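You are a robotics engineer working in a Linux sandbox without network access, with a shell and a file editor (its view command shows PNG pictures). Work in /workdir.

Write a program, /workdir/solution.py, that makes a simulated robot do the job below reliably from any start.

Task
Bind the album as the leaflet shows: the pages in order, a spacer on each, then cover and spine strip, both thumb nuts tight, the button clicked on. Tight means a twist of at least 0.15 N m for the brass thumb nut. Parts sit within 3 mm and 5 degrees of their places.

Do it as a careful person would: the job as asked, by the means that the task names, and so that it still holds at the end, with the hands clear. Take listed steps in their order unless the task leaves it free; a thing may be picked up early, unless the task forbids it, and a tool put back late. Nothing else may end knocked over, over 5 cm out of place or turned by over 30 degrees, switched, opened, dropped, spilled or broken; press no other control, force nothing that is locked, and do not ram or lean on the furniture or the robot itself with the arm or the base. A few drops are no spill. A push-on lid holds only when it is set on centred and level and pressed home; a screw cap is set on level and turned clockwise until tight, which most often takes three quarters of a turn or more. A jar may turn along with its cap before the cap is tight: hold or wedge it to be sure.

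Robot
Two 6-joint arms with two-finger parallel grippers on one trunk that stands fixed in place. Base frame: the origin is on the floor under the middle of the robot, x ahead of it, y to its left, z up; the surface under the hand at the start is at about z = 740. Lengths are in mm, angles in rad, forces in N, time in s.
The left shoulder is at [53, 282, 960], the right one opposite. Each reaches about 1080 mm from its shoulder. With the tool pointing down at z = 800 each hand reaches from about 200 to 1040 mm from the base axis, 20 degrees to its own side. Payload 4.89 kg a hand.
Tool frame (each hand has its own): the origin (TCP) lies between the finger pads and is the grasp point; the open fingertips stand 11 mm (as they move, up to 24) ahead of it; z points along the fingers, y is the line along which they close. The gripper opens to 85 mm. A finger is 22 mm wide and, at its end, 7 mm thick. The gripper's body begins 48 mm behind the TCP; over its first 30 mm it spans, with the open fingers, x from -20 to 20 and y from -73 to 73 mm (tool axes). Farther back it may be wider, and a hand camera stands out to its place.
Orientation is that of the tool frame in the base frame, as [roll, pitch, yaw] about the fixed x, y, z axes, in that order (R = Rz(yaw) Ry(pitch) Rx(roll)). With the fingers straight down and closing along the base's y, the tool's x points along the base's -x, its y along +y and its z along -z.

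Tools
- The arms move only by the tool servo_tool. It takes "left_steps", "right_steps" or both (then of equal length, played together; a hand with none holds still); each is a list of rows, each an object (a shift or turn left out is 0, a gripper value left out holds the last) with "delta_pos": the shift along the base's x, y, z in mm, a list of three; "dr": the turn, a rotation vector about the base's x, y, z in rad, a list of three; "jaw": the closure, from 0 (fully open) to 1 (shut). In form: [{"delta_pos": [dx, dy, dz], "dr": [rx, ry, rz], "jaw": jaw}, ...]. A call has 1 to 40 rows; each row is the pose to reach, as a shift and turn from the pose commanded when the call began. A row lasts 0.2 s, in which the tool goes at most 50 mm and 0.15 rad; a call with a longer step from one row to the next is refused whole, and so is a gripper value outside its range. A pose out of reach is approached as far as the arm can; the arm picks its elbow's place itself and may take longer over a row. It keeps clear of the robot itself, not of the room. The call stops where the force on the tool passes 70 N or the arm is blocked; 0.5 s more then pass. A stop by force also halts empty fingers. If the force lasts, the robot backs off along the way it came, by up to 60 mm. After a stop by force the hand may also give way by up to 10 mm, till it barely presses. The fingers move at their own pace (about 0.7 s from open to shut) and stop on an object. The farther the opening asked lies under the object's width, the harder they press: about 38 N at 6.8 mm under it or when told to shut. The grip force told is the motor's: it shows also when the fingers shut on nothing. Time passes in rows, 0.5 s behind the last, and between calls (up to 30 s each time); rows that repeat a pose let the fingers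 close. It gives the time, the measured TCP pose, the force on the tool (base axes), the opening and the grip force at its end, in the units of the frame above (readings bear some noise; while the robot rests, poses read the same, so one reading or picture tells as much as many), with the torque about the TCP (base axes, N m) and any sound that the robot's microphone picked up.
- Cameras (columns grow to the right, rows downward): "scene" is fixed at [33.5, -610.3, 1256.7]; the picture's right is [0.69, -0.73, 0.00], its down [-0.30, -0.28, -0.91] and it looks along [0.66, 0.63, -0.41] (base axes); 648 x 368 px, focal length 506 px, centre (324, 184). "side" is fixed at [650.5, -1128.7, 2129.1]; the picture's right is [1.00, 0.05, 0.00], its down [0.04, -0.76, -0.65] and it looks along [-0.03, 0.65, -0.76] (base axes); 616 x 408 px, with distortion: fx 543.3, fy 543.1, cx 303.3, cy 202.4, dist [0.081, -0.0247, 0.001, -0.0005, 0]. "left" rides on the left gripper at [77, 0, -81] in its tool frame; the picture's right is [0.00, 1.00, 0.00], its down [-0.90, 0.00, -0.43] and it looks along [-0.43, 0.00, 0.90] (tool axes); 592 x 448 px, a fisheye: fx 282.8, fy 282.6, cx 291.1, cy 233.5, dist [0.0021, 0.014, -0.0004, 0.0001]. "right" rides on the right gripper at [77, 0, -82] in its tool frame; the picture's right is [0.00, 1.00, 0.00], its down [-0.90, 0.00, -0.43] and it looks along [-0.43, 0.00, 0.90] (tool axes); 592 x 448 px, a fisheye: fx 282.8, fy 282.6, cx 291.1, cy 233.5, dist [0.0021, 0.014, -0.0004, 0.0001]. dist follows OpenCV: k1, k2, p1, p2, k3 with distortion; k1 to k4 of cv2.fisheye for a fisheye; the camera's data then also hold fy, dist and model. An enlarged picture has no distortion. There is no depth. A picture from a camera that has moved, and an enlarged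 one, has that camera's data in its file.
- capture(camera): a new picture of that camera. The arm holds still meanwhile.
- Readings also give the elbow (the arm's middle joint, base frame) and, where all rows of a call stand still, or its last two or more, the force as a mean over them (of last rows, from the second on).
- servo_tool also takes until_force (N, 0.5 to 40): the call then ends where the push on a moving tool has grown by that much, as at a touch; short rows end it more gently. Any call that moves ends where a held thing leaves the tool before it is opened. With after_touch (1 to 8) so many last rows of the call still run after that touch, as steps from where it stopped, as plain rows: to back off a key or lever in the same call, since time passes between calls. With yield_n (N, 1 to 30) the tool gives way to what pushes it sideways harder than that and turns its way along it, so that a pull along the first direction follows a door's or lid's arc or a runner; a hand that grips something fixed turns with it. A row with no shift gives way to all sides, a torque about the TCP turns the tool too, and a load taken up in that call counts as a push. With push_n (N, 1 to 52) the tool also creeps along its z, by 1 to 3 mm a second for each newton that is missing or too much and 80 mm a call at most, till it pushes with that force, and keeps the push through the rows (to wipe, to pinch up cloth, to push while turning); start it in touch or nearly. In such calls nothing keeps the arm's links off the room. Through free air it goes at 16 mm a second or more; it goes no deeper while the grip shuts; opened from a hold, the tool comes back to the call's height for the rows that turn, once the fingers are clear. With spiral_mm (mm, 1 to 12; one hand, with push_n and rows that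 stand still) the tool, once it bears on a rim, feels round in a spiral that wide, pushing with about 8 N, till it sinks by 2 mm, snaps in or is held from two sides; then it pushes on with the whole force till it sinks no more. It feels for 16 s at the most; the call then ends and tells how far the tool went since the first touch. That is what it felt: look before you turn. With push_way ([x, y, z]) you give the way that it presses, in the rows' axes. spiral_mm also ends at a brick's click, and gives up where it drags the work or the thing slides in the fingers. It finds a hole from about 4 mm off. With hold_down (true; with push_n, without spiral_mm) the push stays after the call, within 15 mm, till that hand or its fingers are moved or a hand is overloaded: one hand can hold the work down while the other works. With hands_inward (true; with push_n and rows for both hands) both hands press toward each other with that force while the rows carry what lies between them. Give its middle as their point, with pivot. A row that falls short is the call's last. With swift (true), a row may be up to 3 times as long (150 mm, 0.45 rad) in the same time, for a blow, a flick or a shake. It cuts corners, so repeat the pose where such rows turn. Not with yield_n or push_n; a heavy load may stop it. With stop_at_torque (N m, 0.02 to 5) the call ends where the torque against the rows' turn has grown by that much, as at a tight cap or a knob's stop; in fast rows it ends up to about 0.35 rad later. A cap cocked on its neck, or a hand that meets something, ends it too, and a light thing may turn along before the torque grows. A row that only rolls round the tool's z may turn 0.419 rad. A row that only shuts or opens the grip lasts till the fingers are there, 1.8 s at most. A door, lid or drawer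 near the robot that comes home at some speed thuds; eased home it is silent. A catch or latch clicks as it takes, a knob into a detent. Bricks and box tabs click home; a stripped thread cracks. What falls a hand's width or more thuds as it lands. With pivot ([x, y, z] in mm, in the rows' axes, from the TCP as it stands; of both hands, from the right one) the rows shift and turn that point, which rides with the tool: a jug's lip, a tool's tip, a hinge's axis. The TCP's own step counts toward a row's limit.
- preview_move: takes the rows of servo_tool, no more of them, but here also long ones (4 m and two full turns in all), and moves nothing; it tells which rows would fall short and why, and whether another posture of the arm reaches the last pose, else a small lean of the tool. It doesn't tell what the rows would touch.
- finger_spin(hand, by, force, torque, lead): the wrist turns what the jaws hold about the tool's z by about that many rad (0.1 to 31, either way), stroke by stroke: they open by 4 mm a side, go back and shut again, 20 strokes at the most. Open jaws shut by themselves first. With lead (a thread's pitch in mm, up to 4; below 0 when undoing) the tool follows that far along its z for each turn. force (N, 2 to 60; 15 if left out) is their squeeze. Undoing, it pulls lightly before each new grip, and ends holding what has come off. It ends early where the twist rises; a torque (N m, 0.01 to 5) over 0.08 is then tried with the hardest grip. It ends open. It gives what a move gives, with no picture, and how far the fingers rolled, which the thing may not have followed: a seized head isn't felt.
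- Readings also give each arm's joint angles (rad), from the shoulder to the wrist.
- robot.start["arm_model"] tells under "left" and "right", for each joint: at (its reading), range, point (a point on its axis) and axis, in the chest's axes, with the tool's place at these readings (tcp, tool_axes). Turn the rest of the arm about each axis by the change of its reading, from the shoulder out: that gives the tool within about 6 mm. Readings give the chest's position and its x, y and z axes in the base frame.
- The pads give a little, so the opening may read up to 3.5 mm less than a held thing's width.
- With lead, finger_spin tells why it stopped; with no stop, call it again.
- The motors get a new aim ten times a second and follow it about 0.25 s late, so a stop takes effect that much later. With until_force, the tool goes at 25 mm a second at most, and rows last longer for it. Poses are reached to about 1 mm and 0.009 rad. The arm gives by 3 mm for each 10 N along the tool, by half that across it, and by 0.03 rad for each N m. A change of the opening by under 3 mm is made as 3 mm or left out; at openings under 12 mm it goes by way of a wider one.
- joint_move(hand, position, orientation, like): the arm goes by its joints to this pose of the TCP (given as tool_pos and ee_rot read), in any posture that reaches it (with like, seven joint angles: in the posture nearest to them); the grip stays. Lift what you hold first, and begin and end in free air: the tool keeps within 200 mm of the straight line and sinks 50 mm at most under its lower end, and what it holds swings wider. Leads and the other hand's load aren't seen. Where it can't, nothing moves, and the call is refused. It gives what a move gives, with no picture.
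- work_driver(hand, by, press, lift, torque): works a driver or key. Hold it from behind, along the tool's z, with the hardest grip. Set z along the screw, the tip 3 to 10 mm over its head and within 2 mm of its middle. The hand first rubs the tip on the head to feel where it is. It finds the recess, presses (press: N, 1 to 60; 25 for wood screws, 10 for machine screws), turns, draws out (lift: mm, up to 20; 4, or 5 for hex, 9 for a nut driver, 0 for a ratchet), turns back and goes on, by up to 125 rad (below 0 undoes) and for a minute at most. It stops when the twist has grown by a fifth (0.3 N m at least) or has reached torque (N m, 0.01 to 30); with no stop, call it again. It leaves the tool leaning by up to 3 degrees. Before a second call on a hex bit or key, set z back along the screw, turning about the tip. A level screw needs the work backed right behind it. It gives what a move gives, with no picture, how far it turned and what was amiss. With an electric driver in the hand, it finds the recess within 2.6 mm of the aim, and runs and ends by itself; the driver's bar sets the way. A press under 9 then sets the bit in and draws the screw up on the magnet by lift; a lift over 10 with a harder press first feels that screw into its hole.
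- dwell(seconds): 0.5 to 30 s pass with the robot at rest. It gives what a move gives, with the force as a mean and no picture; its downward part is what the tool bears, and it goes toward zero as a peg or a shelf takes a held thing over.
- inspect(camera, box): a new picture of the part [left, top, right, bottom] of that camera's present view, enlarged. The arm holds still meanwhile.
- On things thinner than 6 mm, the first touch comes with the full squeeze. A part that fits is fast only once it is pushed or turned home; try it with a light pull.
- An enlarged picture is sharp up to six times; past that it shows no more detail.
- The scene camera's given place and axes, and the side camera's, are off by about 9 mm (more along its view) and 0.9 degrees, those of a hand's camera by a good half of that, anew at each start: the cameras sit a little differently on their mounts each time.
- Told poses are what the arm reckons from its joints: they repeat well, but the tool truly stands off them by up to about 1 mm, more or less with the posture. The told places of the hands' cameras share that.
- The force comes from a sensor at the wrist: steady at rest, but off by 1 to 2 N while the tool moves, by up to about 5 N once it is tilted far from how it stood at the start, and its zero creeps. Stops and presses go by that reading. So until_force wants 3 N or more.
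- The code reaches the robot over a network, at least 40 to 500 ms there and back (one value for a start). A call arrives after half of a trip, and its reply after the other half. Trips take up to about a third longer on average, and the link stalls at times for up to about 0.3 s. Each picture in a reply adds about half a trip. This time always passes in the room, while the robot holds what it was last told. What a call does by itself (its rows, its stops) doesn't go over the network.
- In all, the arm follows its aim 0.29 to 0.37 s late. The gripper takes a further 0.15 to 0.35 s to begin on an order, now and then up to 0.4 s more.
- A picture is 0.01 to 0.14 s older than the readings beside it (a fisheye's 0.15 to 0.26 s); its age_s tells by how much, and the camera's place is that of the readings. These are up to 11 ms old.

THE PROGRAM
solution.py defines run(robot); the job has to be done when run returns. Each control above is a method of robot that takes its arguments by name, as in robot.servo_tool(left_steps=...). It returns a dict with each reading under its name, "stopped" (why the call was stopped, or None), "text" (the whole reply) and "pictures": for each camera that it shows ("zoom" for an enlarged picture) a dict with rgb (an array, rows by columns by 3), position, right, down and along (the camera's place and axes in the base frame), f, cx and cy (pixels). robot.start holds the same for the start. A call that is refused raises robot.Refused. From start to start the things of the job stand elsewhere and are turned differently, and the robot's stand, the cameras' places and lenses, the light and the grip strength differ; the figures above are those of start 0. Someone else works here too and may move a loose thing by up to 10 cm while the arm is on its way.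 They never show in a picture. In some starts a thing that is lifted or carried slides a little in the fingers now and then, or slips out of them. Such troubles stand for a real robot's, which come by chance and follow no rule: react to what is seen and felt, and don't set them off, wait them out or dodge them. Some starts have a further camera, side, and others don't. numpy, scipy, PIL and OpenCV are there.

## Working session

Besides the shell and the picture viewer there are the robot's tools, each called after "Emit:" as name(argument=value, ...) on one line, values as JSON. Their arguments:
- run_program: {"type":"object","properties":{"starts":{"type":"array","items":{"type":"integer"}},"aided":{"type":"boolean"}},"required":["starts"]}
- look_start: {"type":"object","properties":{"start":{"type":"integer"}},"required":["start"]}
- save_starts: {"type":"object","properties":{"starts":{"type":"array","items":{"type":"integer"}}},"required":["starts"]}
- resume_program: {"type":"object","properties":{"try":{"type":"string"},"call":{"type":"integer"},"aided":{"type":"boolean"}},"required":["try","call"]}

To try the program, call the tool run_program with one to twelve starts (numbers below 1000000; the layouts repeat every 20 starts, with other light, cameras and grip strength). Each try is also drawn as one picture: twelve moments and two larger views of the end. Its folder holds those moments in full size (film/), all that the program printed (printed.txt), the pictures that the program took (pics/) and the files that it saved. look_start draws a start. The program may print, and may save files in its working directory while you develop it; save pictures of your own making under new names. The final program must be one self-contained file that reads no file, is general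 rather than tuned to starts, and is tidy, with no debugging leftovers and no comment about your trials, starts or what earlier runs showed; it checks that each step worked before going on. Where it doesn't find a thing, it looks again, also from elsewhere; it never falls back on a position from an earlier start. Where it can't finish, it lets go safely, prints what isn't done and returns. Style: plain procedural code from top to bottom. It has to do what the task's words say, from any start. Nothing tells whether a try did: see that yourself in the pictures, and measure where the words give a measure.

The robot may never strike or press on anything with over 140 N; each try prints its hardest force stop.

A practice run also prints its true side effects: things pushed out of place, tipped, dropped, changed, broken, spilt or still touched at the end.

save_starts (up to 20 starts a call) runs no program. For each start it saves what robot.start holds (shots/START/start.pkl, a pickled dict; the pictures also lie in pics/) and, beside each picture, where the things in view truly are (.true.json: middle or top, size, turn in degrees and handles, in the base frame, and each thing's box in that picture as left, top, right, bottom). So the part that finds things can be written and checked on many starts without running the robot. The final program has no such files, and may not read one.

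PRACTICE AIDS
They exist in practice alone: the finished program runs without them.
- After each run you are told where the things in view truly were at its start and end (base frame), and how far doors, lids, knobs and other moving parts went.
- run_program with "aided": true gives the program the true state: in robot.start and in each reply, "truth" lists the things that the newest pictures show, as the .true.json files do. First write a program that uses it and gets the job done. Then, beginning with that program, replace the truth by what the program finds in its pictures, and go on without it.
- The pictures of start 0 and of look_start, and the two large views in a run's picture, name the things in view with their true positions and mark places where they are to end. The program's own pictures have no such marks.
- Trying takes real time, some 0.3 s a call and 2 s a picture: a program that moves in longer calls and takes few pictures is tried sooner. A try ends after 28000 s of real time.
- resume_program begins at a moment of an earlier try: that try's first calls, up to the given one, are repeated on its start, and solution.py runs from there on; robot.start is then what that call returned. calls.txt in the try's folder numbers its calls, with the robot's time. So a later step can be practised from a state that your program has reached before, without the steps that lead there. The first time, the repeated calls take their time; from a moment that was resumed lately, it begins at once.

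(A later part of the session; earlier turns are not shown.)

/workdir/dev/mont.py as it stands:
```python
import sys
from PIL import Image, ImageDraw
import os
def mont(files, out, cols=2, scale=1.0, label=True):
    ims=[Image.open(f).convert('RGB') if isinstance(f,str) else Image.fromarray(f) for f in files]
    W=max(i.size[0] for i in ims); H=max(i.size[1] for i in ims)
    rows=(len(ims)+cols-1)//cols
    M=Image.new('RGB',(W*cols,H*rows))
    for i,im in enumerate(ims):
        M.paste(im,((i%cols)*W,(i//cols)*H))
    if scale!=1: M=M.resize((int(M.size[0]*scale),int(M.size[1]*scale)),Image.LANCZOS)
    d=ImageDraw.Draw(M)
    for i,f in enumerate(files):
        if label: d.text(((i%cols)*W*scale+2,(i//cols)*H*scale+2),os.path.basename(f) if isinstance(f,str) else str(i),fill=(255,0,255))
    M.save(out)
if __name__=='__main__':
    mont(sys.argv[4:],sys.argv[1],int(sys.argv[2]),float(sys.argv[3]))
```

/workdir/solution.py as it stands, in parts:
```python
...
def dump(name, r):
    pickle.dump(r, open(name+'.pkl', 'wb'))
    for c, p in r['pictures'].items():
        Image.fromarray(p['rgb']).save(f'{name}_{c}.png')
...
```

View /tmp/m.png

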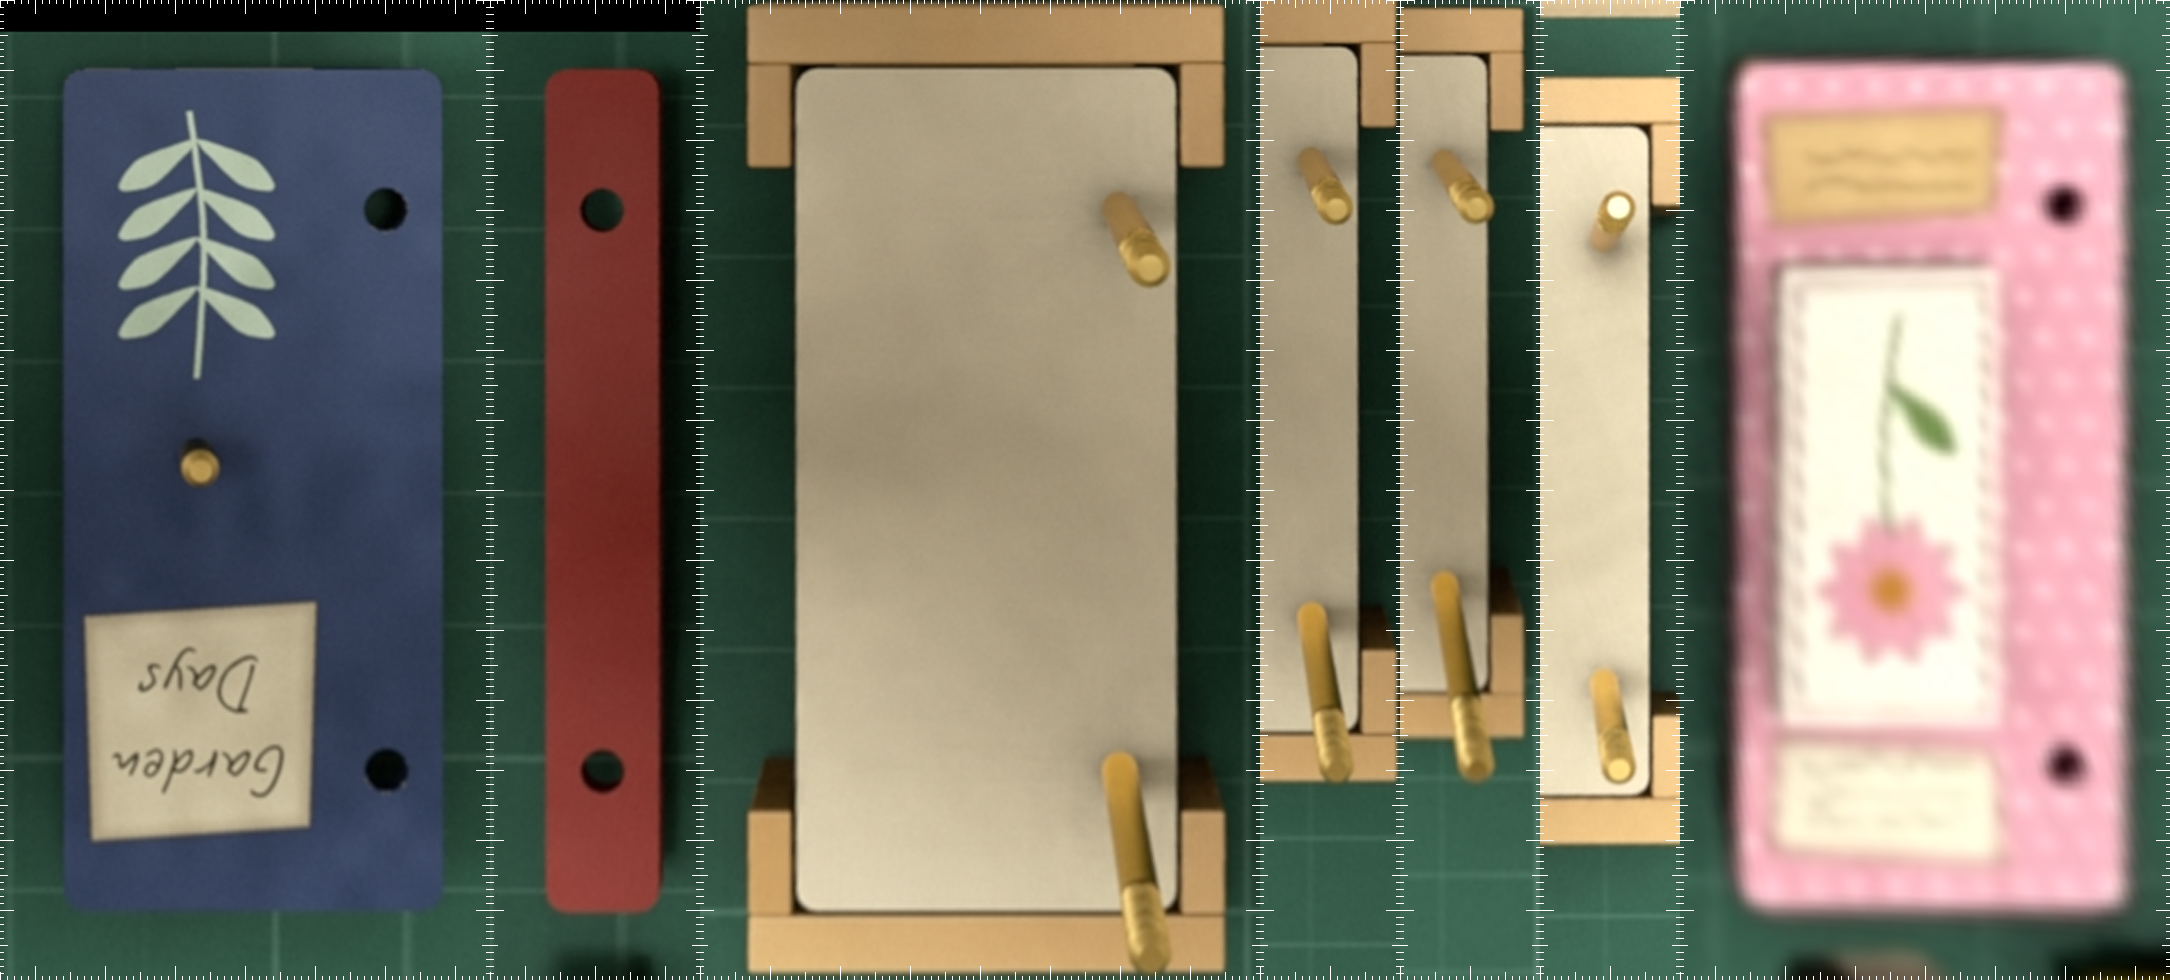

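View /tmp/m2.png

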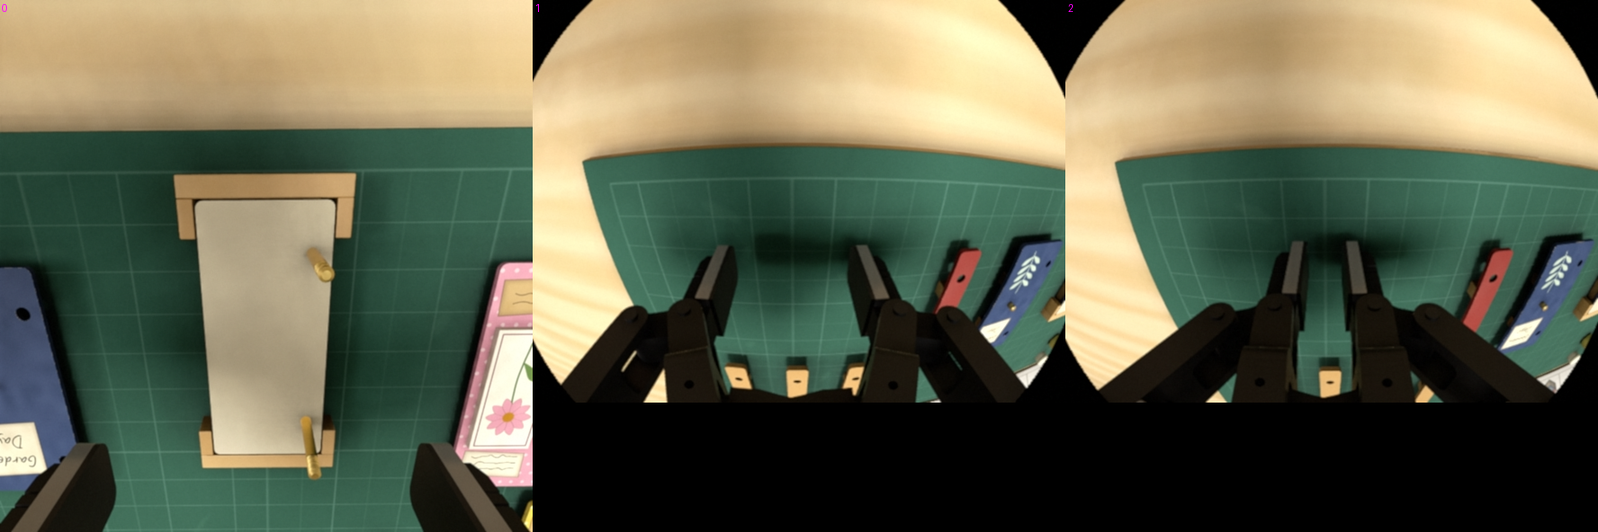

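```bash
cd /workdir && cat > dev/stage1.py <<'E'
import numpy as np, cv2, pickle
from scipy.spatial.transform import Rotation as Rot
np.set_printoptions(precision=1,suppress=True,linewidth=200)
S={'aim':{}}; DATA=[]; LOG=[]
MA=np.array([[0,1,0],[-0.9026,0,-0.4304],[-0.4304,0,0.9026]]).T; MP=np.array([76.8,0,-81.7])
def log(*a): LOG.append(' '.join(str(x) for x in a))
def pose(h):
    r=S['r']; return np.array(r[h+'_tool_pos'],float),Rot.from_euler('xyz',r[h+'_ee_rot']).as_matrix()
def down(yaw=0.0,pitch=0.0):
    return Rot.from_euler('ZY',[yaw,pitch]).as_matrix()@np.diag([-1.0,1.0,-1.0])
def reach(w): return np.interp(w,[0,16,22,35,54,70,85],[23.9,24.3,24.3,23.4,20.3,16.3,11.2])
def extra(r):
    t=r['text'].split('\n'); i=[k for k,l in enumerate(t) if l.startswith('chest axes')]
    return [l for l in t if 'sound' in l]+t[i[0]+1:]
def show(tag,h):
    r=S['r']; log(tag,r['clock'],r[h+'_tool_pos'],'F',r[h+'_wrist_force'],'T',r[h+'_wrist_torque'],'w',r[h+'_width'],r[h+'_grip_force'],extra(r) or '')
def move(robot,h,p=None,R=None,w=None,step=40.0,hold=1,**kw):
    p0,R0=S['aim'][h]
    p=p0 if p is None else np.array(p,float); R=R0 if R is None else R
    d=p-p0; rv=Rot.from_matrix(R@R0.T).as_rotvec()
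    n=int(min(40-hold,max(1,np.ceil(np.linalg.norm(d)/step),np.ceil(np.linalg.norm(rv)/0.14))))
    rows=[dict(delta_pos=(d*(i+1)/n).tolist(),dr=(rv*(i+1)/n).tolist()) for i in range(n)]
    rows+=[dict(rows[-1]) for _ in range(hold)]
    if w is not None:
        for r in rows: r['jaw']=float(np.clip(1-w/85,0,1))
    r=S['r']=robot.servo_tool(**{h+'_steps':rows},**kw)
    q,Q=pose(h)
    if r['stopped'] or 'push_n' in kw: S['aim'][h]=(q,R0 if not rv.any() else Q)
    else: S['aim'][h]=(p+0.3*(q-p),R)
    if r['stopped'] and 'until_force' not in kw: show('!!STOP',h)
    return r
def shot(robot,h,tag,P=None,box=None):
    if P is not None:
        p,R=pose(h); q=(np.array(P)-p-R@MP)@(R@MA)
        r=np.hypot(q[:,0],q[:,1]); uv=q[:,:2]*(np.arctan2(r,q[:,2])/r)[:,None]*283+[291,233]
        box=[int(v) for v in np.clip([*uv.min(0)-15,*uv.max(0)+15],0,[592,448,592,448])]
    r=robot.capture(camera=h) if box is None else robot.inspect(camera=h,box=box)
    for t in r['truth']: t.pop('box',None)
    DATA.append(dict(tag=tag,hand=h,pic=list(r['pictures'].values())[0],truth=r['truth'],read={k:v for k,v in S['r'].items() if k not in('pictures','truth','text')}))
    return r['truth']
def corners(c,hx,hy): return np.array(c)+np.array([[a*hx,b*hy,0] for a in(-1,1) for b in(-1,1)])
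def near(T,name,c):
    L=[t for t in T if t['name']==name]
    return min(L,key=lambda t:np.linalg.norm(np.array(t['centre'])-c)) if L else None
def brief(t): return t and (t['centre'],t['yaw'],t['tilt'],t['foot_top_z'])
def run(robot):
    try: job(robot)
    finally:
        pickle.dump(DATA,open('data.pkl','wb')); open('log.txt','w').write('\n'.join(LOG)+'\n')
def job(robot):
    S['r']=robot.start
    for h in('left','right'): S['aim'][h]=(pose(h)[0],down())
    T=robot.start['truth']
    B=np.array(near(T,'album back cover',0)['centre']); B[2]=764
    side={'left':1,'right':-1}
    def park(h): move(robot,h,B+[0,330*side[h],150],down(),w=85)
    for h in side:
        move(robot,h,B+[60,250*side[h],250],hold=2); shot(robot,h,'survey')
    for h in side: park(h)
    for h in side:
        move(robot,h,B+[90,30*side[h],250],hold=2); shot(robot,h,'survey')
        for d,yaw,pitch in [([-30,0,120],0,0.35),([20,0,110],1.2,0),([40,0,120],0,-0.35),([20,0,110],-1.2,0)]:
            move(robot,h,B+d+[0,60*side[h],0],down(yaw,pitch),hold=2); shot(robot,h,'cal',box=[146,60,436,330])
        move(robot,h,B+[20,0,90],down(),hold=2); shot(robot,h,'back',corners(B,70,40))
        park(h)
    sp=[t for t in T if t['name']=='kraft spacer']
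    seq=[]
    for c,s in zip(('green','pink','yellow','blue'),sp): seq+=[near(T,c+' album page',0),s]
    seq+=[near(T,'album front cover',0),near(T,'red spine strip',0)]
    top=764; clear=764; DEP=3
    for t in seq:
        n=t['name']; c=np.array(t['centre']); h='left' if c[1]>B[1] else 'right'; W=t['size'][0]
        th=2.5 if 'page' in n else 4 if 'spacer' in n else 3
        c[2]=t['foot_top_z'][0]
        move(robot,h,c+[15,0,90],down(),w=85,hold=2)
        t=near(shot(robot,h,'pre '+n,corners(c,70,W/2+10)),n,c); log('==',n,brief(t))
        c[:2]=t['centre'][:2]
        up=reach(W)-DEP
        move(robot,h,c+[0,0,up+25],w=W+14,hold=3)
        move(robot,h,c+[0,0,up],step=5,until_force=5); show('down',h)
        move(robot,h,w=W-8,hold=5); show('grip',h)
        move(robot,h,c+[0,0,up+58],step=20)
        goal=B+[0,27-W/2,0]
        move(robot,h,[goal[0],B[1]+55-(W/2-8),817+up],step=30,hold=2); show('stage',h)
        p=pose(h)[0]
        t=near(shot(robot,h,'held '+n,corners(p-[0,0,up],66,W/2+5)),n,p); log('  held',brief(t))
        move(robot,h,[goal[0],goal[1],812+up],step=15,hold=2); show('hover',h)
        move(robot,h,[goal[0],goal[1],clear+1+reach(W)],step=2.5,until_force=5); show('placed',h)
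        move(robot,h,S['aim'][h][0]+[0,0,0],w=W+8,hold=4); show('open',h)
        move(robot,h,[goal[0],goal[1],840],step=20)
        move(robot,h,[B[0]+20,B[1]+10,top+90],w=85,hold=4)
        top+=th; clear=top+(4 if 'page' in n else 0)
        t=near(shot(robot,h,'after '+n,corners([B[0],B[1],top],70,40)),n,B); log('  after',brief(t))
        if h=='left' or 'spacer' in n: park(h)
    h='right'
    move(robot,h,[B[0]+50,B[1]+19,860],hold=2); shot(robot,h,'posts',corners([B[0],B[1]+10,800],50,25))
    move(robot,h,B+[90,0,250],hold=2); shot(robot,h,'survey')
E
cp dev/stage1.py solution.py
```

```text
(no output)
```

Emit:
run_program(starts=[0], aided=true)

```text
start 0: the program ran to its end; ended at 347 s after 184 calls; force stops 0; side effects: none; picture: runs/005_start0/film.png
truly, at the start (base frame, mm): green album page middle [733.0, 295.0, 762.0], turned -90.0 degrees; kraft spacer middle [733.0, -280.0, 761.0], turned -90.0 degrees; pink album page middle [628.0, 95.0, 762.0], turned -90.0 degrees; kraft spacer middle [733.0, -327.0, 761.0], turned -90.0 degrees; yellow album page middle [761.0, 145.0, 762.0], turned -90.0 degrees; kraft spacer middle [733.0, -374.0, 761.0], turned -90.0 degrees; blue album page middle [628.0, 195.0, 762.0], turned -90.0 degrees; kraft spacer middle [761.0, -233.0, 761.0], turned -90.0 degrees; album front cover middle [628.0, -155.0, 764.0], turned -90.0 degrees; red spine strip middle [628.0, -230.0, 760.0], turned -90.0 degrees; brass thumb nut middle [801.0, -122.0, 755.0], turned 110.0 degrees; brass thumb nut middle [755.0, 46.0, 755.0], turned -136.0 degrees; ivory cover button middle [799.0, 51.0, 755.0], turned 36.0 degrees; album back cover middle [603.0, -30.0, 783.0], turned -90.0 degrees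; album project board middle [673.0, -30.0, 752.0], turned -90.0 degrees
truly, at the end (base frame, mm): green album page middle [602.0, -30.0, 767.0], turned -90.0 degrees; kraft spacer middle [603.0, -11.0, 768.0], turned -90.0 degrees; pink album page middle [603.0, -30.0, 774.0], turned -90.0 degrees; kraft spacer middle [603.0, -11.0, 775.0], turned -90.0 degrees; yellow album page middle [602.0, -30.0, 780.0], turned -90.0 degrees; kraft spacer middle [603.0, -11.0, 781.0], turned -90.0 degrees; blue album page middle [603.0, -30.0, 786.0], turned -90.0 degrees; kraft spacer middle [603.0, -11.0, 788.0], turned -90.0 degrees; album front cover middle [603.0, -29.0, 795.0], turned -90.0 degrees; red spine strip middle [603.0, -12.0, 794.0], turned -90.0 degrees; brass thumb nut middle [801.0, -122.0, 755.0], turned 110.0 degrees; brass thumb nut middle [755.0, 46.0, 755.0], turned -136.0 degrees; ivory cover button middle [799.0, 51.0, 755.0], turned 36.0 degrees; album back cover middle [603.0, -30.0, 783.0], turned -90.0 degrees; album project board middle [673.0, -30.0, 752.0], turned -90.0 degrees; album leaflet middle [947.0, -58.0, 873.0], turned -91.0 degrees
```

```bash
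cd /workdir && cut -c1-190 $(ls -d runs/* | tail -1)/log.txt | grep -v -e ^down -e ^stage -e ^hover
```

```text
== green album page ([733.0, 295.0, 762.0], -90.0, 0, [759.0, 765.0])
grip 63.2 [733.4, 295.1, 776.3] F [0.5, -0.7, 0.5] T [0.11, 0.09, 0.0] w 54.0 37.0 
  held ([602.0, 6.0, 821.0], -90.0, 1, [817.0, 824.0])
placed 75.4 [602.9, -30.0, 785.3] F [0.3, -0.1, 0.8] T [0.02, 0.01, -0.01] w 54.0 37.1 
open 77.5 [602.8, -30.0, 785.3] F [0.4, -0.2, 1.1] T [0.03, 0.03, -0.02] w 62.7 0.0 
  after ([602.0, -30.0, 767.0], -90.0, 0, [764.0, 770.0])
== kraft spacer ([733.0, -280.0, 761.0], -90.0, 0, [759.0, 763.0])
grip 94.0 [733.3, -279.8, 780.2] F [-0.1, 0.2, 0.2] T [-0.01, -0.03, 0.03] w 16.0 28.1 
  held ([603.0, 25.0, 819.0], -90.0, 0, [817.0, 821.0])
placed 106.0 [602.9, -10.7, 796.0] F [-0.2, 0.3, 0.4] T [-0.05, -0.03, 0.02] w 16.0 27.6 
open 108.3 [602.9, -10.7, 796.0] F [-0.1, 0.4, 0.6] T [-0.07, -0.01, 0.02] w 24.1 0.0 
  after ([603.0, -11.0, 768.0], -90.0, 0, [766.0, 770.0])
== pink album page ([628.0, 95.0, 762.0], -90.0, 0, [759.0, 765.0])
grip 125.0 [627.7, 95.2, 776.6] F [1.2, -0.2, 0.9] T [0.05, 0.17, -0.01] w 54.0 36.8 
  held ([603.0, 6.0, 820.0], -90.0, 0, [816.0, 823.0])
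placed 135.4 [602.8, -30.3, 791.8] F [0.4, -0.5, 0.6] T [0.11, 0.06, -0.01] w 54.0 36.9 
open 137.8 [602.8, -30.3, 791.8] F [0.6, -0.4, 0.8] T [0.09, 0.07, -0.01] w 62.7 0.1 
  after ([603.0, -30.0, 774.0], -90.0, 0, [770.0, 777.0])
== kraft spacer ([733.0, -327.0, 761.0], -90.0, 0, [759.0, 763.0])
grip 154.2 [733.0, -327.1, 780.1] F [0.5, 0.2, 0.5] T [-0.04, 0.08, 0.02] w 16.0 28.7 
  held ([603.0, 25.0, 819.0], -90.0, 1, [817.0, 821.0])
placed 165.9 [603.2, -10.8, 802.6] F [-0.1, 0.3, 0.7] T [-0.05, -0.01, 0.02] w 16.0 28.1 
open 168.6 [603.2, -10.8, 802.6] F [0.2, 0.2, 0.8] T [-0.04, 0.04, 0.02] w 23.5 0.2 
  after ([603.0, -11.0, 768.0], -90.0, 0, [766.0, 770.0])
== yellow album page ([761.0, 145.0, 762.0], -90.0, 0, [759.0, 765.0])
grip 185.3 [761.5, 144.9, 776.6] F [0.6, -0.2, 0.8] T [0.06, 0.07, 0.0] w 54.0 37.0 
  held ([602.0, 6.0, 820.0], -90.0, 1, [817.0, 824.0])
placed 195.9 [602.7, -29.6, 798.7] F [0.0, -0.2, 0.9] T [0.04, 0.0, -0.01] w 54.0 37.3 
open 198.2 [602.4, -29.7, 797.8] F [-0.1, -0.1, 0.6] T [0.01, -0.01, -0.01] w 62.7 0.0 
  after ([602.0, -30.0, 780.0], -90.0, 0, [777.0, 783.0])
== kraft spacer ([733.0, -374.0, 761.0], -90.0, 0, [759.0, 763.0])
grip 214.6 [733.2, -373.8, 780.4] F [0.9, 0.7, 0.7] T [-0.11, 0.14, 0.02] w 16.0 23.8 
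  held ([603.0, 25.0, 818.0], -90.0, 0, [816.0, 820.0])
placed 225.8 [602.9, -11.0, 808.7] F [0.7, 0.4, 0.7] T [-0.07, 0.1, 0.03] w 16.0 24.0 
open 228.1 [603.0, -11.0, 808.8] F [0.7, 0.4, 0.7] T [-0.07, 0.1, 0.02] w 24.1 0.1 
  after ([603.0, -11.0, 768.0], -90.0, 0, [766.0, 770.0])
== blue album page ([628.0, 195.0, 762.0], -90.0, 0, [759.0, 765.0])
grip 244.0 [628.3, 195.1, 776.3] F [0.7, -0.1, 0.3] T [0.04, 0.1, 0.0] w 54.0 37.1 
  held ([603.0, 6.0, 821.0], -90.0, 1, [817.0, 824.0])
placed 253.8 [603.3, -29.4, 804.7] F [0.5, -0.1, 0.3] T [0.02, 0.07, -0.01] w 54.0 36.6 
open 256.1 [603.3, -29.5, 804.7] F [0.5, -0.1, 0.8] T [0.02, 0.07, -0.01] w 62.7 0.0 
  after ([603.0, -29.0, 787.0], -90.0, 0, [783.0, 790.0])
== kraft spacer ([761.0, -233.0, 761.0], -90.0, 0, [759.0, 763.0])
grip 272.7 [761.2, -233.1, 780.6] F [0.6, 0.4, 0.5] T [-0.06, 0.09, 0.04] w 16.0 29.0 
  held ([603.0, 25.0, 819.0], -90.0, 0, [817.0, 821.0])
placed 282.9 [602.8, -10.9, 814.9] F [0.8, 0.3, 0.6] T [-0.05, 0.12, 0.04] w 16.0 28.5 
open 285.2 [602.8, -10.9, 815.0] F [1.0, 0.5, 0.5] T [-0.07, 0.14, 0.04] w 24.1 0.0 
  after ([603.0, -11.0, 768.0], -90.0, 0, [766.0, 770.0])
== album front cover ([628.0, -155.0, 764.0], -90.0, 0, [759.0, 769.0])
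grip 301.6 [627.8, -154.8, 777.2] F [0.6, 0.2, 0.9] T [-0.04, 0.16, 0.05] w 50.1 16.4 
  held ([604.0, 6.0, 821.0], -90.0, 0, [816.0, 826.0])
placed 310.1 [603.0, -29.7, 821.9] F [0.8, 0.1, 1.1] T [-0.07, 0.1, 0.03] w 50.1 16.4 ["stopped in row 6 (right hand): the force on the tool changed by as much as was asked; the commanded po
open 312.2 [602.9, -29.6, 821.9] F [0.8, 0.6, 0.3] T [-0.09, 0.12, 0.04] w 62.4 0.0 
  after ([603.0, -29.0, 795.0], -90.0, 0, [790.0, 800.0])
== red spine strip ([628.0, -230.0, 760.0], -90.0, 0, [759.0, 762.0])
grip 325.7 [628.0, -230.4, 780.6] F [0.8, 0.6, 0.2] T [-0.11, 0.13, 0.04] w 16.0 27.8 
  held ([604.0, 25.0, 815.0], -90.0, 0, [814.0, 817.0])
placed 335.4 [603.0, -11.2, 818.2] F [0.6, 0.7, 0.1] T [-0.12, 0.08, 0.04] w 16.0 28.2 
open 337.7 [603.0, -11.2, 818.3] F [0.6, 0.6, 0.2] T [-0.1, 0.08, 0.04] w 24.1 0.0 
  after ([603.0, -12.0, 794.0], -90.0, 0, [793.0, 796.0])
```

```bash
cd /workdir && cat > /tmp/a.py <<'E'
import sys; sys.path.insert(0,'dev')
from cam import *
from mont import mont
D=pickle.load(open('runs/005_start0/data.pkl','rb'))
print([(i,d['tag'][:11]) for i,d in enumerate(D)])
sel=[14,15,16,17,18,19,39,42,44]
mont([D[i]['pic']['rgb'] for i in sel],'/tmp/m.png',3,0.8)
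E
python3 /tmp/a.py; grep -A9 -e '== album front' -e '== red' runs/005_start0/log.txt | cut -c1-120 | grep -e ^down -e ^stage -e ^hover
```

```text
[(0, 'survey'), (1, 'survey'), (2, 'survey'), (3, 'cal'), (4, 'cal'), (5, 'cal'), (6, 'cal'), (7, 'back'), (8, 'survey'), (9, 'cal'), (10, 'cal'), (11, 'cal'), (12, 'cal'), (13, 'back'), (14, 'pre green a'), (15, 'held green '), (16, 'after green'), (17, 'pre kraft s'), (18, 'held kraft '), (19, 'after kraft'), (20, 'pre pink al'), (21, 'held pink a'), (22, 'after pink '), (23, 'pre kraft s'), (24, 'held kraft '), (25, 'after kraft'), (26, 'pre yellow '), (27, 'held yellow'), (28, 'after yello'), (29, 'pre kraft s'), (30, 'held kraft '), (31, 'after kraft'), (32, 'pre blue al'), (33, 'held blue a'), (34, 'after blue '), (35, 'pre kraft s'), (36, 'held kraft '), (37, 'after kraft'), (38, 'pre album f'), (39, 'held album '), (40, 'after album'), (41, 'pre red spi'), (42, 'held red sp'), (43, 'after red s'), (44, 'posts'), (45, 'survey')]
down 298.9 [627.8, -154.9, 776.7] F [1.2, 0.4, 0.3] T [-0.07, 0.19, 0.04] w 68.3 0.0 
stage 305.9 [603.2, 5.9, 834.4] F [1.0, 0.0, -0.2] T [-0.01, 0.14, 0.03] w 50.1 16.9 
hover 308.2 [602.8, -29.9, 828.9] F [1.0, 1.0, -0.2] T [-0.15, 0.15, 0.03] w 50.1 17.1 
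down 323.0 [628.0, -230.4, 780.5] F [0.8, 0.5, 0.0] T [-0.08, 0.12, 0.04] w 29.7 0.1 
stage 330.6 [603.7, 25.2, 837.8] F [0.7, -0.1, -0.2] T [0.01, 0.1, 0.03] w 16.0 28.2 
hover 332.9 [603.0, -11.3, 833.5] F [0.7, 0.8, 0.0] T [-0.13, 0.1, 0.04] w 16.0 28.9 
```

View /tmp/m.png

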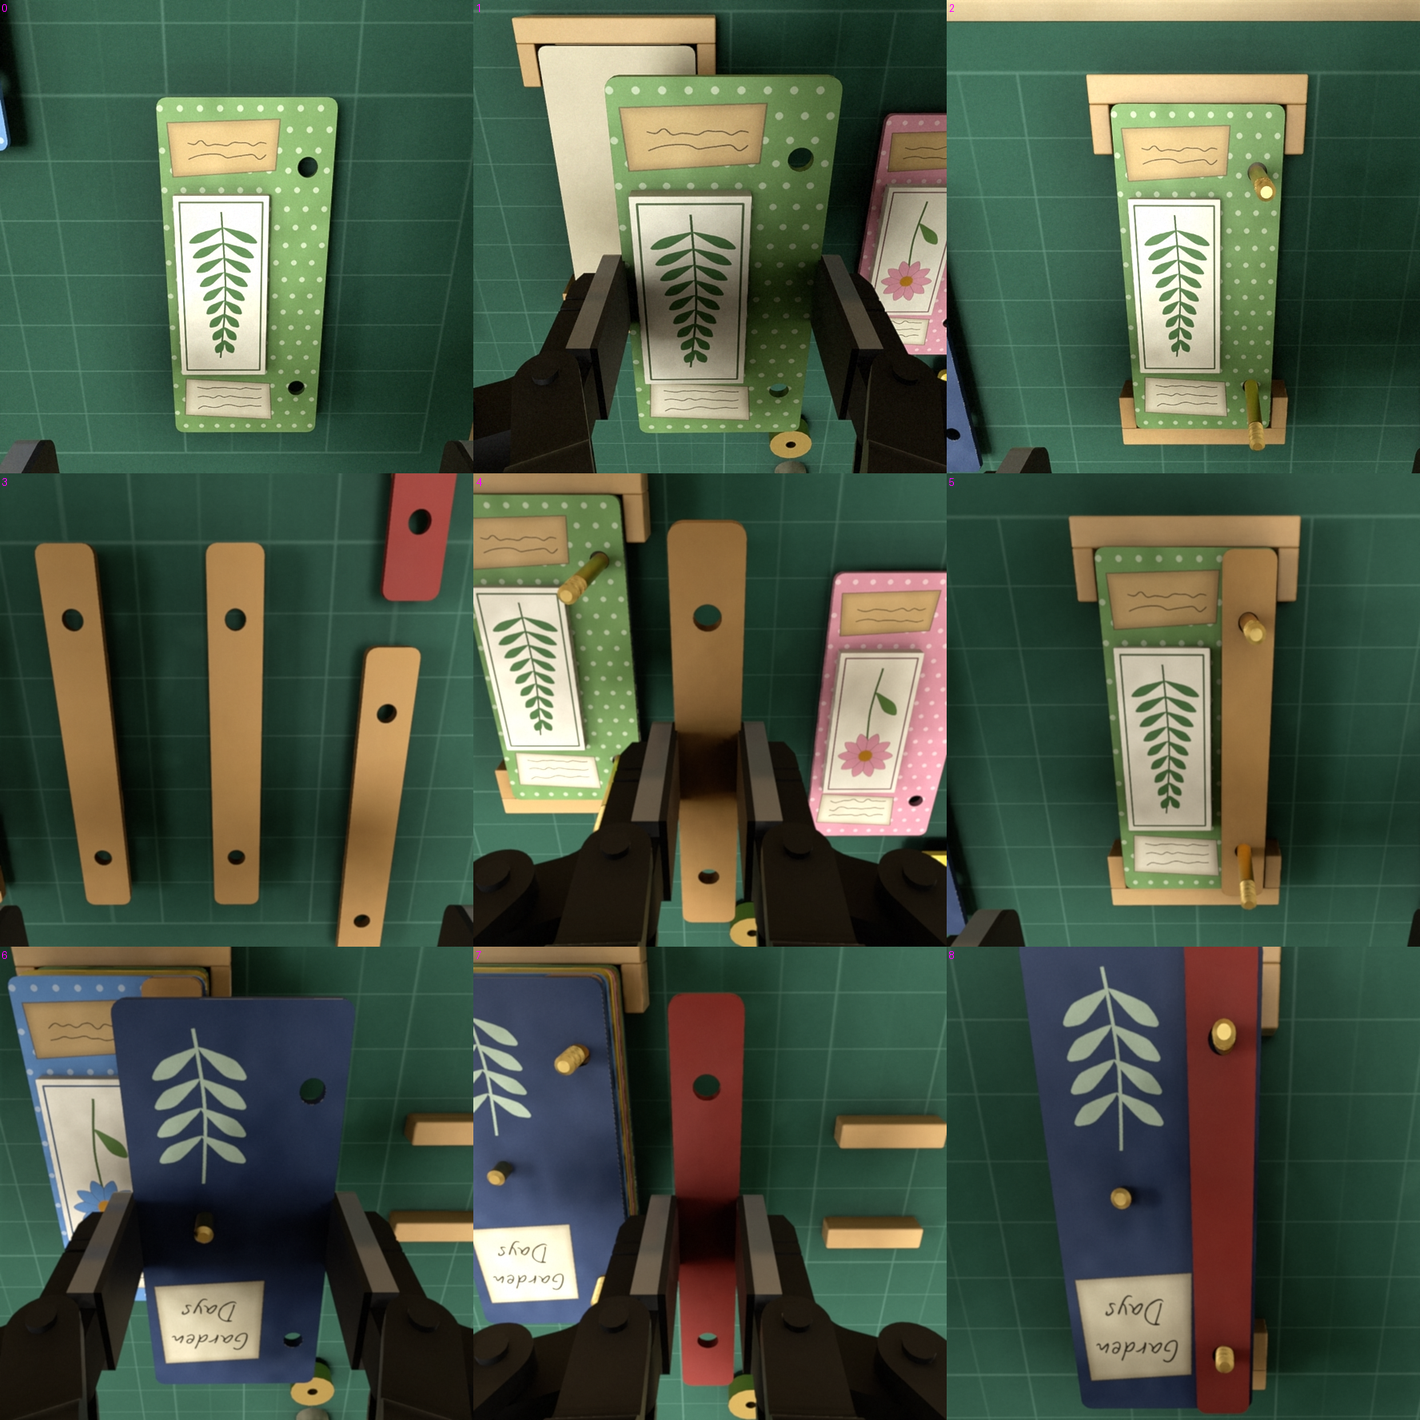

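```bash
cd /workdir && python3 - <<'E'
s=open('dev/stage1.py').read()
head=s[:s.index('def job(robot):')]
open('dev/head.py','w').write(head)
tail='''
def small(robot,B,T):
    h='right'
    nuts=[t for t in T if t['name']=='brass thumb nut']; but=near(T,'ivory cover button',0)
    for k,t in enumerate(nuts+[but]):
        n=t['name']; c=np.array(t['centre']); c[2]=749
        move(robot,h,c+[0,0,95],down(),w=85,hold=2)
        t=near(shot(robot,h,'pre '+n,corners(c+[0,0,10],45,45)),n,c); log('==',n,brief(t))
        c[:2]=t['centre'][:2]
        up=reach(22)+2
        move(robot,h,c+[0,0,up+25],w=34,hold=3)
        move(robot,h,c+[0,0,up],step=5,until_force=5); show('down',h)
        move(robot,h,w=10,hold=5); show('grip',h)
        move(robot,h,c+[0,0,up+65],step=20)
        goal=B+([-40,19,0],[40,19,0],[0,-7.5,0])[k]
        move(robot,h,[goal[0],B[1]+55,814+up],step=30,hold=2); show('stage',h)
        p=pose(h)[0]
        t=near(shot(robot,h,'held '+n,corners(p-[0,0,up-10],22,22)),n,p); log('  held',brief(t))
        move(robot,h,[goal[0],goal[1],810+up],step=15,hold=2); show('hover',h)
        shot(robot,h,'hover '+n,corners(pose(h)[0]-[0,0,up-10],22,22))
        move(robot,h,[goal[0],goal[1],792+up],step=2,until_force=5); show('placed',h)
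        move(robot,h,hold=5,push_n=8); show('push',h)
        t=near(shot(robot,h,'on '+n,corners(pose(h)[0]-[0,0,up-10],22,22)),n,pose(h)[0]); log('  on',brief(t))
        if k<2:
            for j in range(4):
                r=S['r']=robot.finger_spin(hand=h,by=(6.3,31,31,31)[j],force=15,torque=0.25,lead=1.0); show('spin',h); log(r[h+'_ee_rot'],r['stopped'],[k for k in r if k[:4] not in('left','righ')])
                S['aim'][h]=pose(h)
                t=near(shot(robot,h,'spun '+n,corners(pose(h)[0]-[0,0,up-10],22,22)),n,pose(h)[0]); log('  spun',brief(t))
                if t['foot_top_z'][0]<797: break
        else:
            for f in (15,25,35,45):
                move(robot,h,hold=5,push_n=f); show(f'push{f}',h)
                if 'click' in S['r']['text']: break
        move(robot,h,w=34,hold=4); show('open',h)
        move(robot,h,[goal[0],goal[1],860],step=20)
        move(robot,h,[B[0]+30,B[1]+10,885],down(),w=85,hold=4)
        t=near(shot(robot,h,'after '+n,corners([B[0],B[1],800],70,40)),n,goal); log('  after',brief(t))
'''
open('dev/small.py','w').write(tail)
open('solution.py','w').write(head+tail+'''
def job(robot):
    S['r']=robot.dwell(seconds=0.5)
    for h in('left','right'): S['aim'][h]=(pose(h)[0],down())
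    T=robot.start['truth']
    B=np.array(near(T,'album back cover',0)['centre']); B[2]=764
    small(robot,B,T)
''')
E
```

```text
(no output)
```

Emit:
resume_program(try="005_start0", call=184, aided=true)

```text
start 0: the program ran to its end; ended at 775 s after 68 calls; force stops 0; side effects: none; picture: runs/006_start0/film.png
truly, at the start (base frame, mm): green album page middle [733.0, 295.0, 762.0], turned -90.0 degrees; kraft spacer middle [733.0, -280.0, 761.0], turned -90.0 degrees; pink album page middle [628.0, 95.0, 762.0], turned -90.0 degrees; kraft spacer middle [733.0, -327.0, 761.0], turned -90.0 degrees; yellow album page middle [761.0, 145.0, 762.0], turned -90.0 degrees; kraft spacer middle [733.0, -374.0, 761.0], turned -90.0 degrees; blue album page middle [628.0, 195.0, 762.0], turned -90.0 degrees; kraft spacer middle [761.0, -233.0, 761.0], turned -90.0 degrees; album front cover middle [628.0, -155.0, 764.0], turned -90.0 degrees; red spine strip middle [628.0, -230.0, 760.0], turned -90.0 degrees; brass thumb nut middle [801.0, -122.0, 755.0], turned 110.0 degrees; brass thumb nut middle [755.0, 46.0, 755.0], turned -136.0 degrees; ivory cover button middle [799.0, 51.0, 755.0], turned 36.0 degrees; album back cover middle [603.0, -30.0, 783.0], turned -90.0 degrees; album project board middle [673.0, -30.0, 752.0], turned -90.0 degrees
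truly, at the end (base frame, mm): green album page middle [603.0, -29.0, 767.0], turned -90.0 degrees; kraft spacer middle [604.0, -10.0, 768.0], turned -90.0 degrees; pink album page middle [604.0, -29.0, 774.0], turned -90.0 degrees; kraft spacer middle [604.0, -10.0, 775.0], turned -90.0 degrees; yellow album page middle [604.0, -29.0, 780.0], turned -90.0 degrees; kraft spacer middle [604.0, -11.0, 781.0], turned -90.0 degrees; blue album page middle [604.0, -29.0, 786.0], turned -90.0 degrees; kraft spacer middle [604.0, -10.0, 788.0], turned -90.0 degrees; album front cover middle [604.0, -28.0, 795.0], turned -90.0 degrees; red spine strip middle [604.0, -10.0, 794.0], turned -90.0 degrees; brass thumb nut middle [564.0, -10.0, 802.0], turned 71.0 degrees; brass thumb nut middle [644.0, -10.0, 802.0], turned -176.0 degrees; ivory cover button middle [557.0, 17.0, 759.0], turned -71.0 degrees; album back cover middle [604.0, -29.0, 783.0], turned -90.0 degrees; album project board middle [673.0, -30.0, 752.0], turned -90.0 degrees; album leaflet middle [947.0, -58.0, 873.0], turned -91.0 degrees
```

```bash
cd /workdir && cut -c1-420 $(ls -d runs/* | tail -1)/log.txt | grep -v -e ^down -e ^stage -e ^hover
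```

```text
== brass thumb nut ([801.0, -122.0, 755.0], 110.0, 0, [749.0, 762.0])
grip 357.8 [800.9, -122.2, 775.3] F [0.4, 0.2, 0.3] T [-0.08, 0.06, 0.04] w 21.3 38.5 
  held ([563.0, 25.0, 821.0], 113.0, 2, [814.0, 828.0])
placed 368.1 [563.1, -10.2, 826.6] F [1.0, 0.8, 1.2] T [-0.15, 0.05, 0.06] w 21.3 37.8 ["stopped in row 8 (right hand): the force on the tool changed by as much as was asked; the commanded pose now lies on the row's line, as far along as the tool got"]
push 370.2 [563.2, -10.3, 826.3] F [1.4, 1.5, 6.7] T [-0.17, 0.12, 0.07] w 21.3 37.5 
  on ([564.0, -11.0, 807.0], 113.0, 0, [800.0, 813.0])
spin 400.2 [562.6, -9.9, 825.7] F [0.7, 0.1, 0.3] T [-0.03, 0.09, 0.04] w 32.5 0.0 ['fingers rolled: 6.301', 'strokes: 4']
[3.135, 0.007, 3.124] None ['stopped', 'text', 'clock', 'chest position', 'chest axes', 'fingers rolled', 'strokes', 'truth', 'pictures']
  spun ([563.0, -11.0, 806.0], 112.0, 0, [800.0, 813.0])
spin 466.0 [563.4, -10.6, 825.0] F [0.8, 0.7, 0.3] T [-0.12, 0.09, 0.04] w 32.5 0.1 ['fingers rolled: 17.802', 'strokes: 7']
[3.138, 0.002, 1.028] None ['stopped', 'text', 'clock', 'chest position', 'chest axes', 'fingers rolled', 'strokes', 'truth', 'pictures']
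  spun ([563.0, -11.0, 804.0], 172.0, 0, [797.0, 810.0])
spin 535.6 [564.6, -9.9, 823.4] F [0.8, 0.3, 0.5] T [-0.07, 0.11, 0.04] w 32.5 0.0 ['fingers rolled: 14.032', 'strokes: 7', 'stopped: the twist at the wrist rose to the torque asked for']
[-3.13, 0.007, -3.065] the twist at the wrist rose to the torque asked for ['stopped', 'text', 'clock', 'chest position', 'chest axes', 'fingers rolled', 'strokes', 'truth', 'pictures']
  spun ([564.0, -11.0, 802.0], 71.0, 0, [795.0, 809.0])
open 537.9 [564.6, -9.9, 823.4] F [0.7, 0.2, 0.7] T [-0.05, 0.08, 0.03] w 32.5 0.0 
  after ([564.0, -11.0, 802.0], 71.0, 0, [795.0, 809.0])
== brass thumb nut ([755.0, 46.0, 755.0], -136.0, 0, [749.0, 762.0])
grip 551.3 [754.9, 45.8, 775.7] F [0.9, 0.6, 0.8] T [-0.13, 0.11, 0.04] w 22.7 38.0 
  held ([643.0, 24.0, 820.0], -136.0, 1, [814.0, 827.0])
placed 560.1 [643.3, -10.6, 826.9] F [0.9, 1.3, 1.3] T [-0.13, 0.09, 0.04] w 22.7 37.7 ["stopped in row 7 (right hand): the force on the tool changed by as much as was asked; the commanded pose now lies on the row's line, as far along as the tool got"]
push 562.2 [643.3, -10.5, 826.9] F [-0.7, 0.1, 7.3] T [-0.15, 0.16, 0.04] w 22.7 37.6 
  on ([643.0, -11.0, 807.0], -136.0, 1, [800.0, 814.0])
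spin 592.1 [643.2, -11.1, 825.7] F [0.9, 0.7, 0.4] T [-0.13, 0.11, 0.04] w 34.7 0.0 ['fingers rolled: 6.301', 'strokes: 4']
[3.131, 0.005, 3.135] None ['stopped', 'text', 'clock', 'chest position', 'chest axes', 'fingers rolled', 'strokes', 'truth', 'pictures']
  spun ([644.0, -11.0, 806.0], -136.0, 0, [800.0, 813.0])
spin 658.1 [643.3, -11.0, 825.2] F [1.3, 0.9, 0.2] T [-0.17, 0.16, 0.03] w 34.7 0.1 ['fingers rolled: 17.977', 'strokes: 7']
[3.126, 0.0, 0.861] None ['stopped', 'text', 'clock', 'chest position', 'chest axes', 'fingers rolled', 'strokes', 'truth', 'pictures']
  spun ([644.0, -11.0, 804.0], -86.0, 0, [797.0, 810.0])
spin 729.9 [643.6, -10.2, 823.2] F [1.0, 0.8, -0.1] T [-0.15, 0.13, 0.04] w 34.4 0.1 ['fingers rolled: 14.032', 'strokes: 7', 'stopped: the twist at the wrist rose to the torque asked for']
[-3.128, 0.011, 2.825] the twist at the wrist rose to the torque asked for ['stopped', 'text', 'clock', 'chest position', 'chest axes', 'fingers rolled', 'strokes', 'truth', 'pictures']
  spun ([644.0, -11.0, 802.0], -176.0, 0, [796.0, 809.0])
open 732.1 [643.7, -10.2, 823.2] F [0.9, 0.8, 0.0] T [-0.14, 0.12, 0.04] w 34.4 0.0 
  after ([644.0, -11.0, 802.0], -176.0, 0, [796.0, 809.0])
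== ivory cover button ([799.0, 51.0, 755.0], 36.0, 0, [749.0, 762.0])
grip 745.9 [798.9, 50.9, 775.4] F [1.1, 1.2, 0.5] T [-0.2, 0.11, 0.04] w 20.7 33.9 
!!STOP 749.9 [631.5, 29.0, 839.9] F [1.4, 1.0, -0.1] T [-0.16, 0.19, 0.04] w 10.4 0.1 ['heard: thud', 'stopped in row 7 (right hand): the held thing left the tool; the commanded pose is now the measured one']
  held ([557.0, 17.0, 759.0], -71.0, 84, [744.0, 775.0])
placed 756.0 [603.0, -37.3, 818.5] F [0.9, 1.2, 0.2] T [-0.2, 0.1, 0.04] w 10.4 0.0 
push 758.1 [603.4, -37.2, 816.9] F [-0.6, 0.3, 7.6] T [-0.19, 0.15, 0.02] w 10.4 0.1 
  on ([557.0, 17.0, 759.0], -71.0, 84, [744.0, 774.0])
push15 760.6 [603.4, -37.2, 816.5] F [-0.4, 0.8, 13.6] T [-0.14, 0.15, 0.0] w 10.4 0.1 
push25 762.7 [603.6, -37.2, 815.7] F [-2.7, -0.3, 24.4] T [-0.14, 0.23, -0.01] w 10.9 1.6 
push35 764.9 [603.7, -36.0, 815.2] F [-4.8, 0.2, 34.6] T [-0.13, 0.28, 0.0] w 10.4 3.1 
push45 767.0 [603.8, -35.9, 814.8] F [-6.8, 0.3, 44.2] T [-0.1, 0.38, -0.02] w 10.9 4.7 
open 770.2 [604.1, -36.2, 816.9] F [1.1, -0.1, 3.0] T [-0.14, 0.12, 0.04] w 34.7 0.0 
  after ([557.0, 17.0, 759.0], -71.0, 84, [744.0, 774.0])
```

```bash
cd /workdir && cat > /tmp/a.py <<'E'
import sys; sys.path.insert(0,'dev')
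from cam import *
from mont import mont
D=pickle.load(open('runs/006_start0/data.pkl','rb'))
print([(i,d['tag'][:11]) for i,d in enumerate(D)])
sel=[0,1,3,6,7,16,17,20]
mont([D[i]['pic']['rgb'] for i in sel],'/tmp/m.png',4,0.7)
E
python3 /tmp/a.py
```

```text
[(0, 'pre brass t'), (1, 'held brass '), (2, 'hover brass'), (3, 'on brass th'), (4, 'spun brass '), (5, 'spun brass '), (6, 'spun brass '), (7, 'after brass'), (8, 'pre brass t'), (9, 'held brass '), (10, 'hover brass'), (11, 'on brass th'), (12, 'spun brass '), (13, 'spun brass '), (14, 'spun brass '), (15, 'after brass'), (16, 'pre ivory c'), (17, 'held ivory '), (18, 'hover ivory'), (19, 'on ivory co'), (20, 'after ivory')]
```

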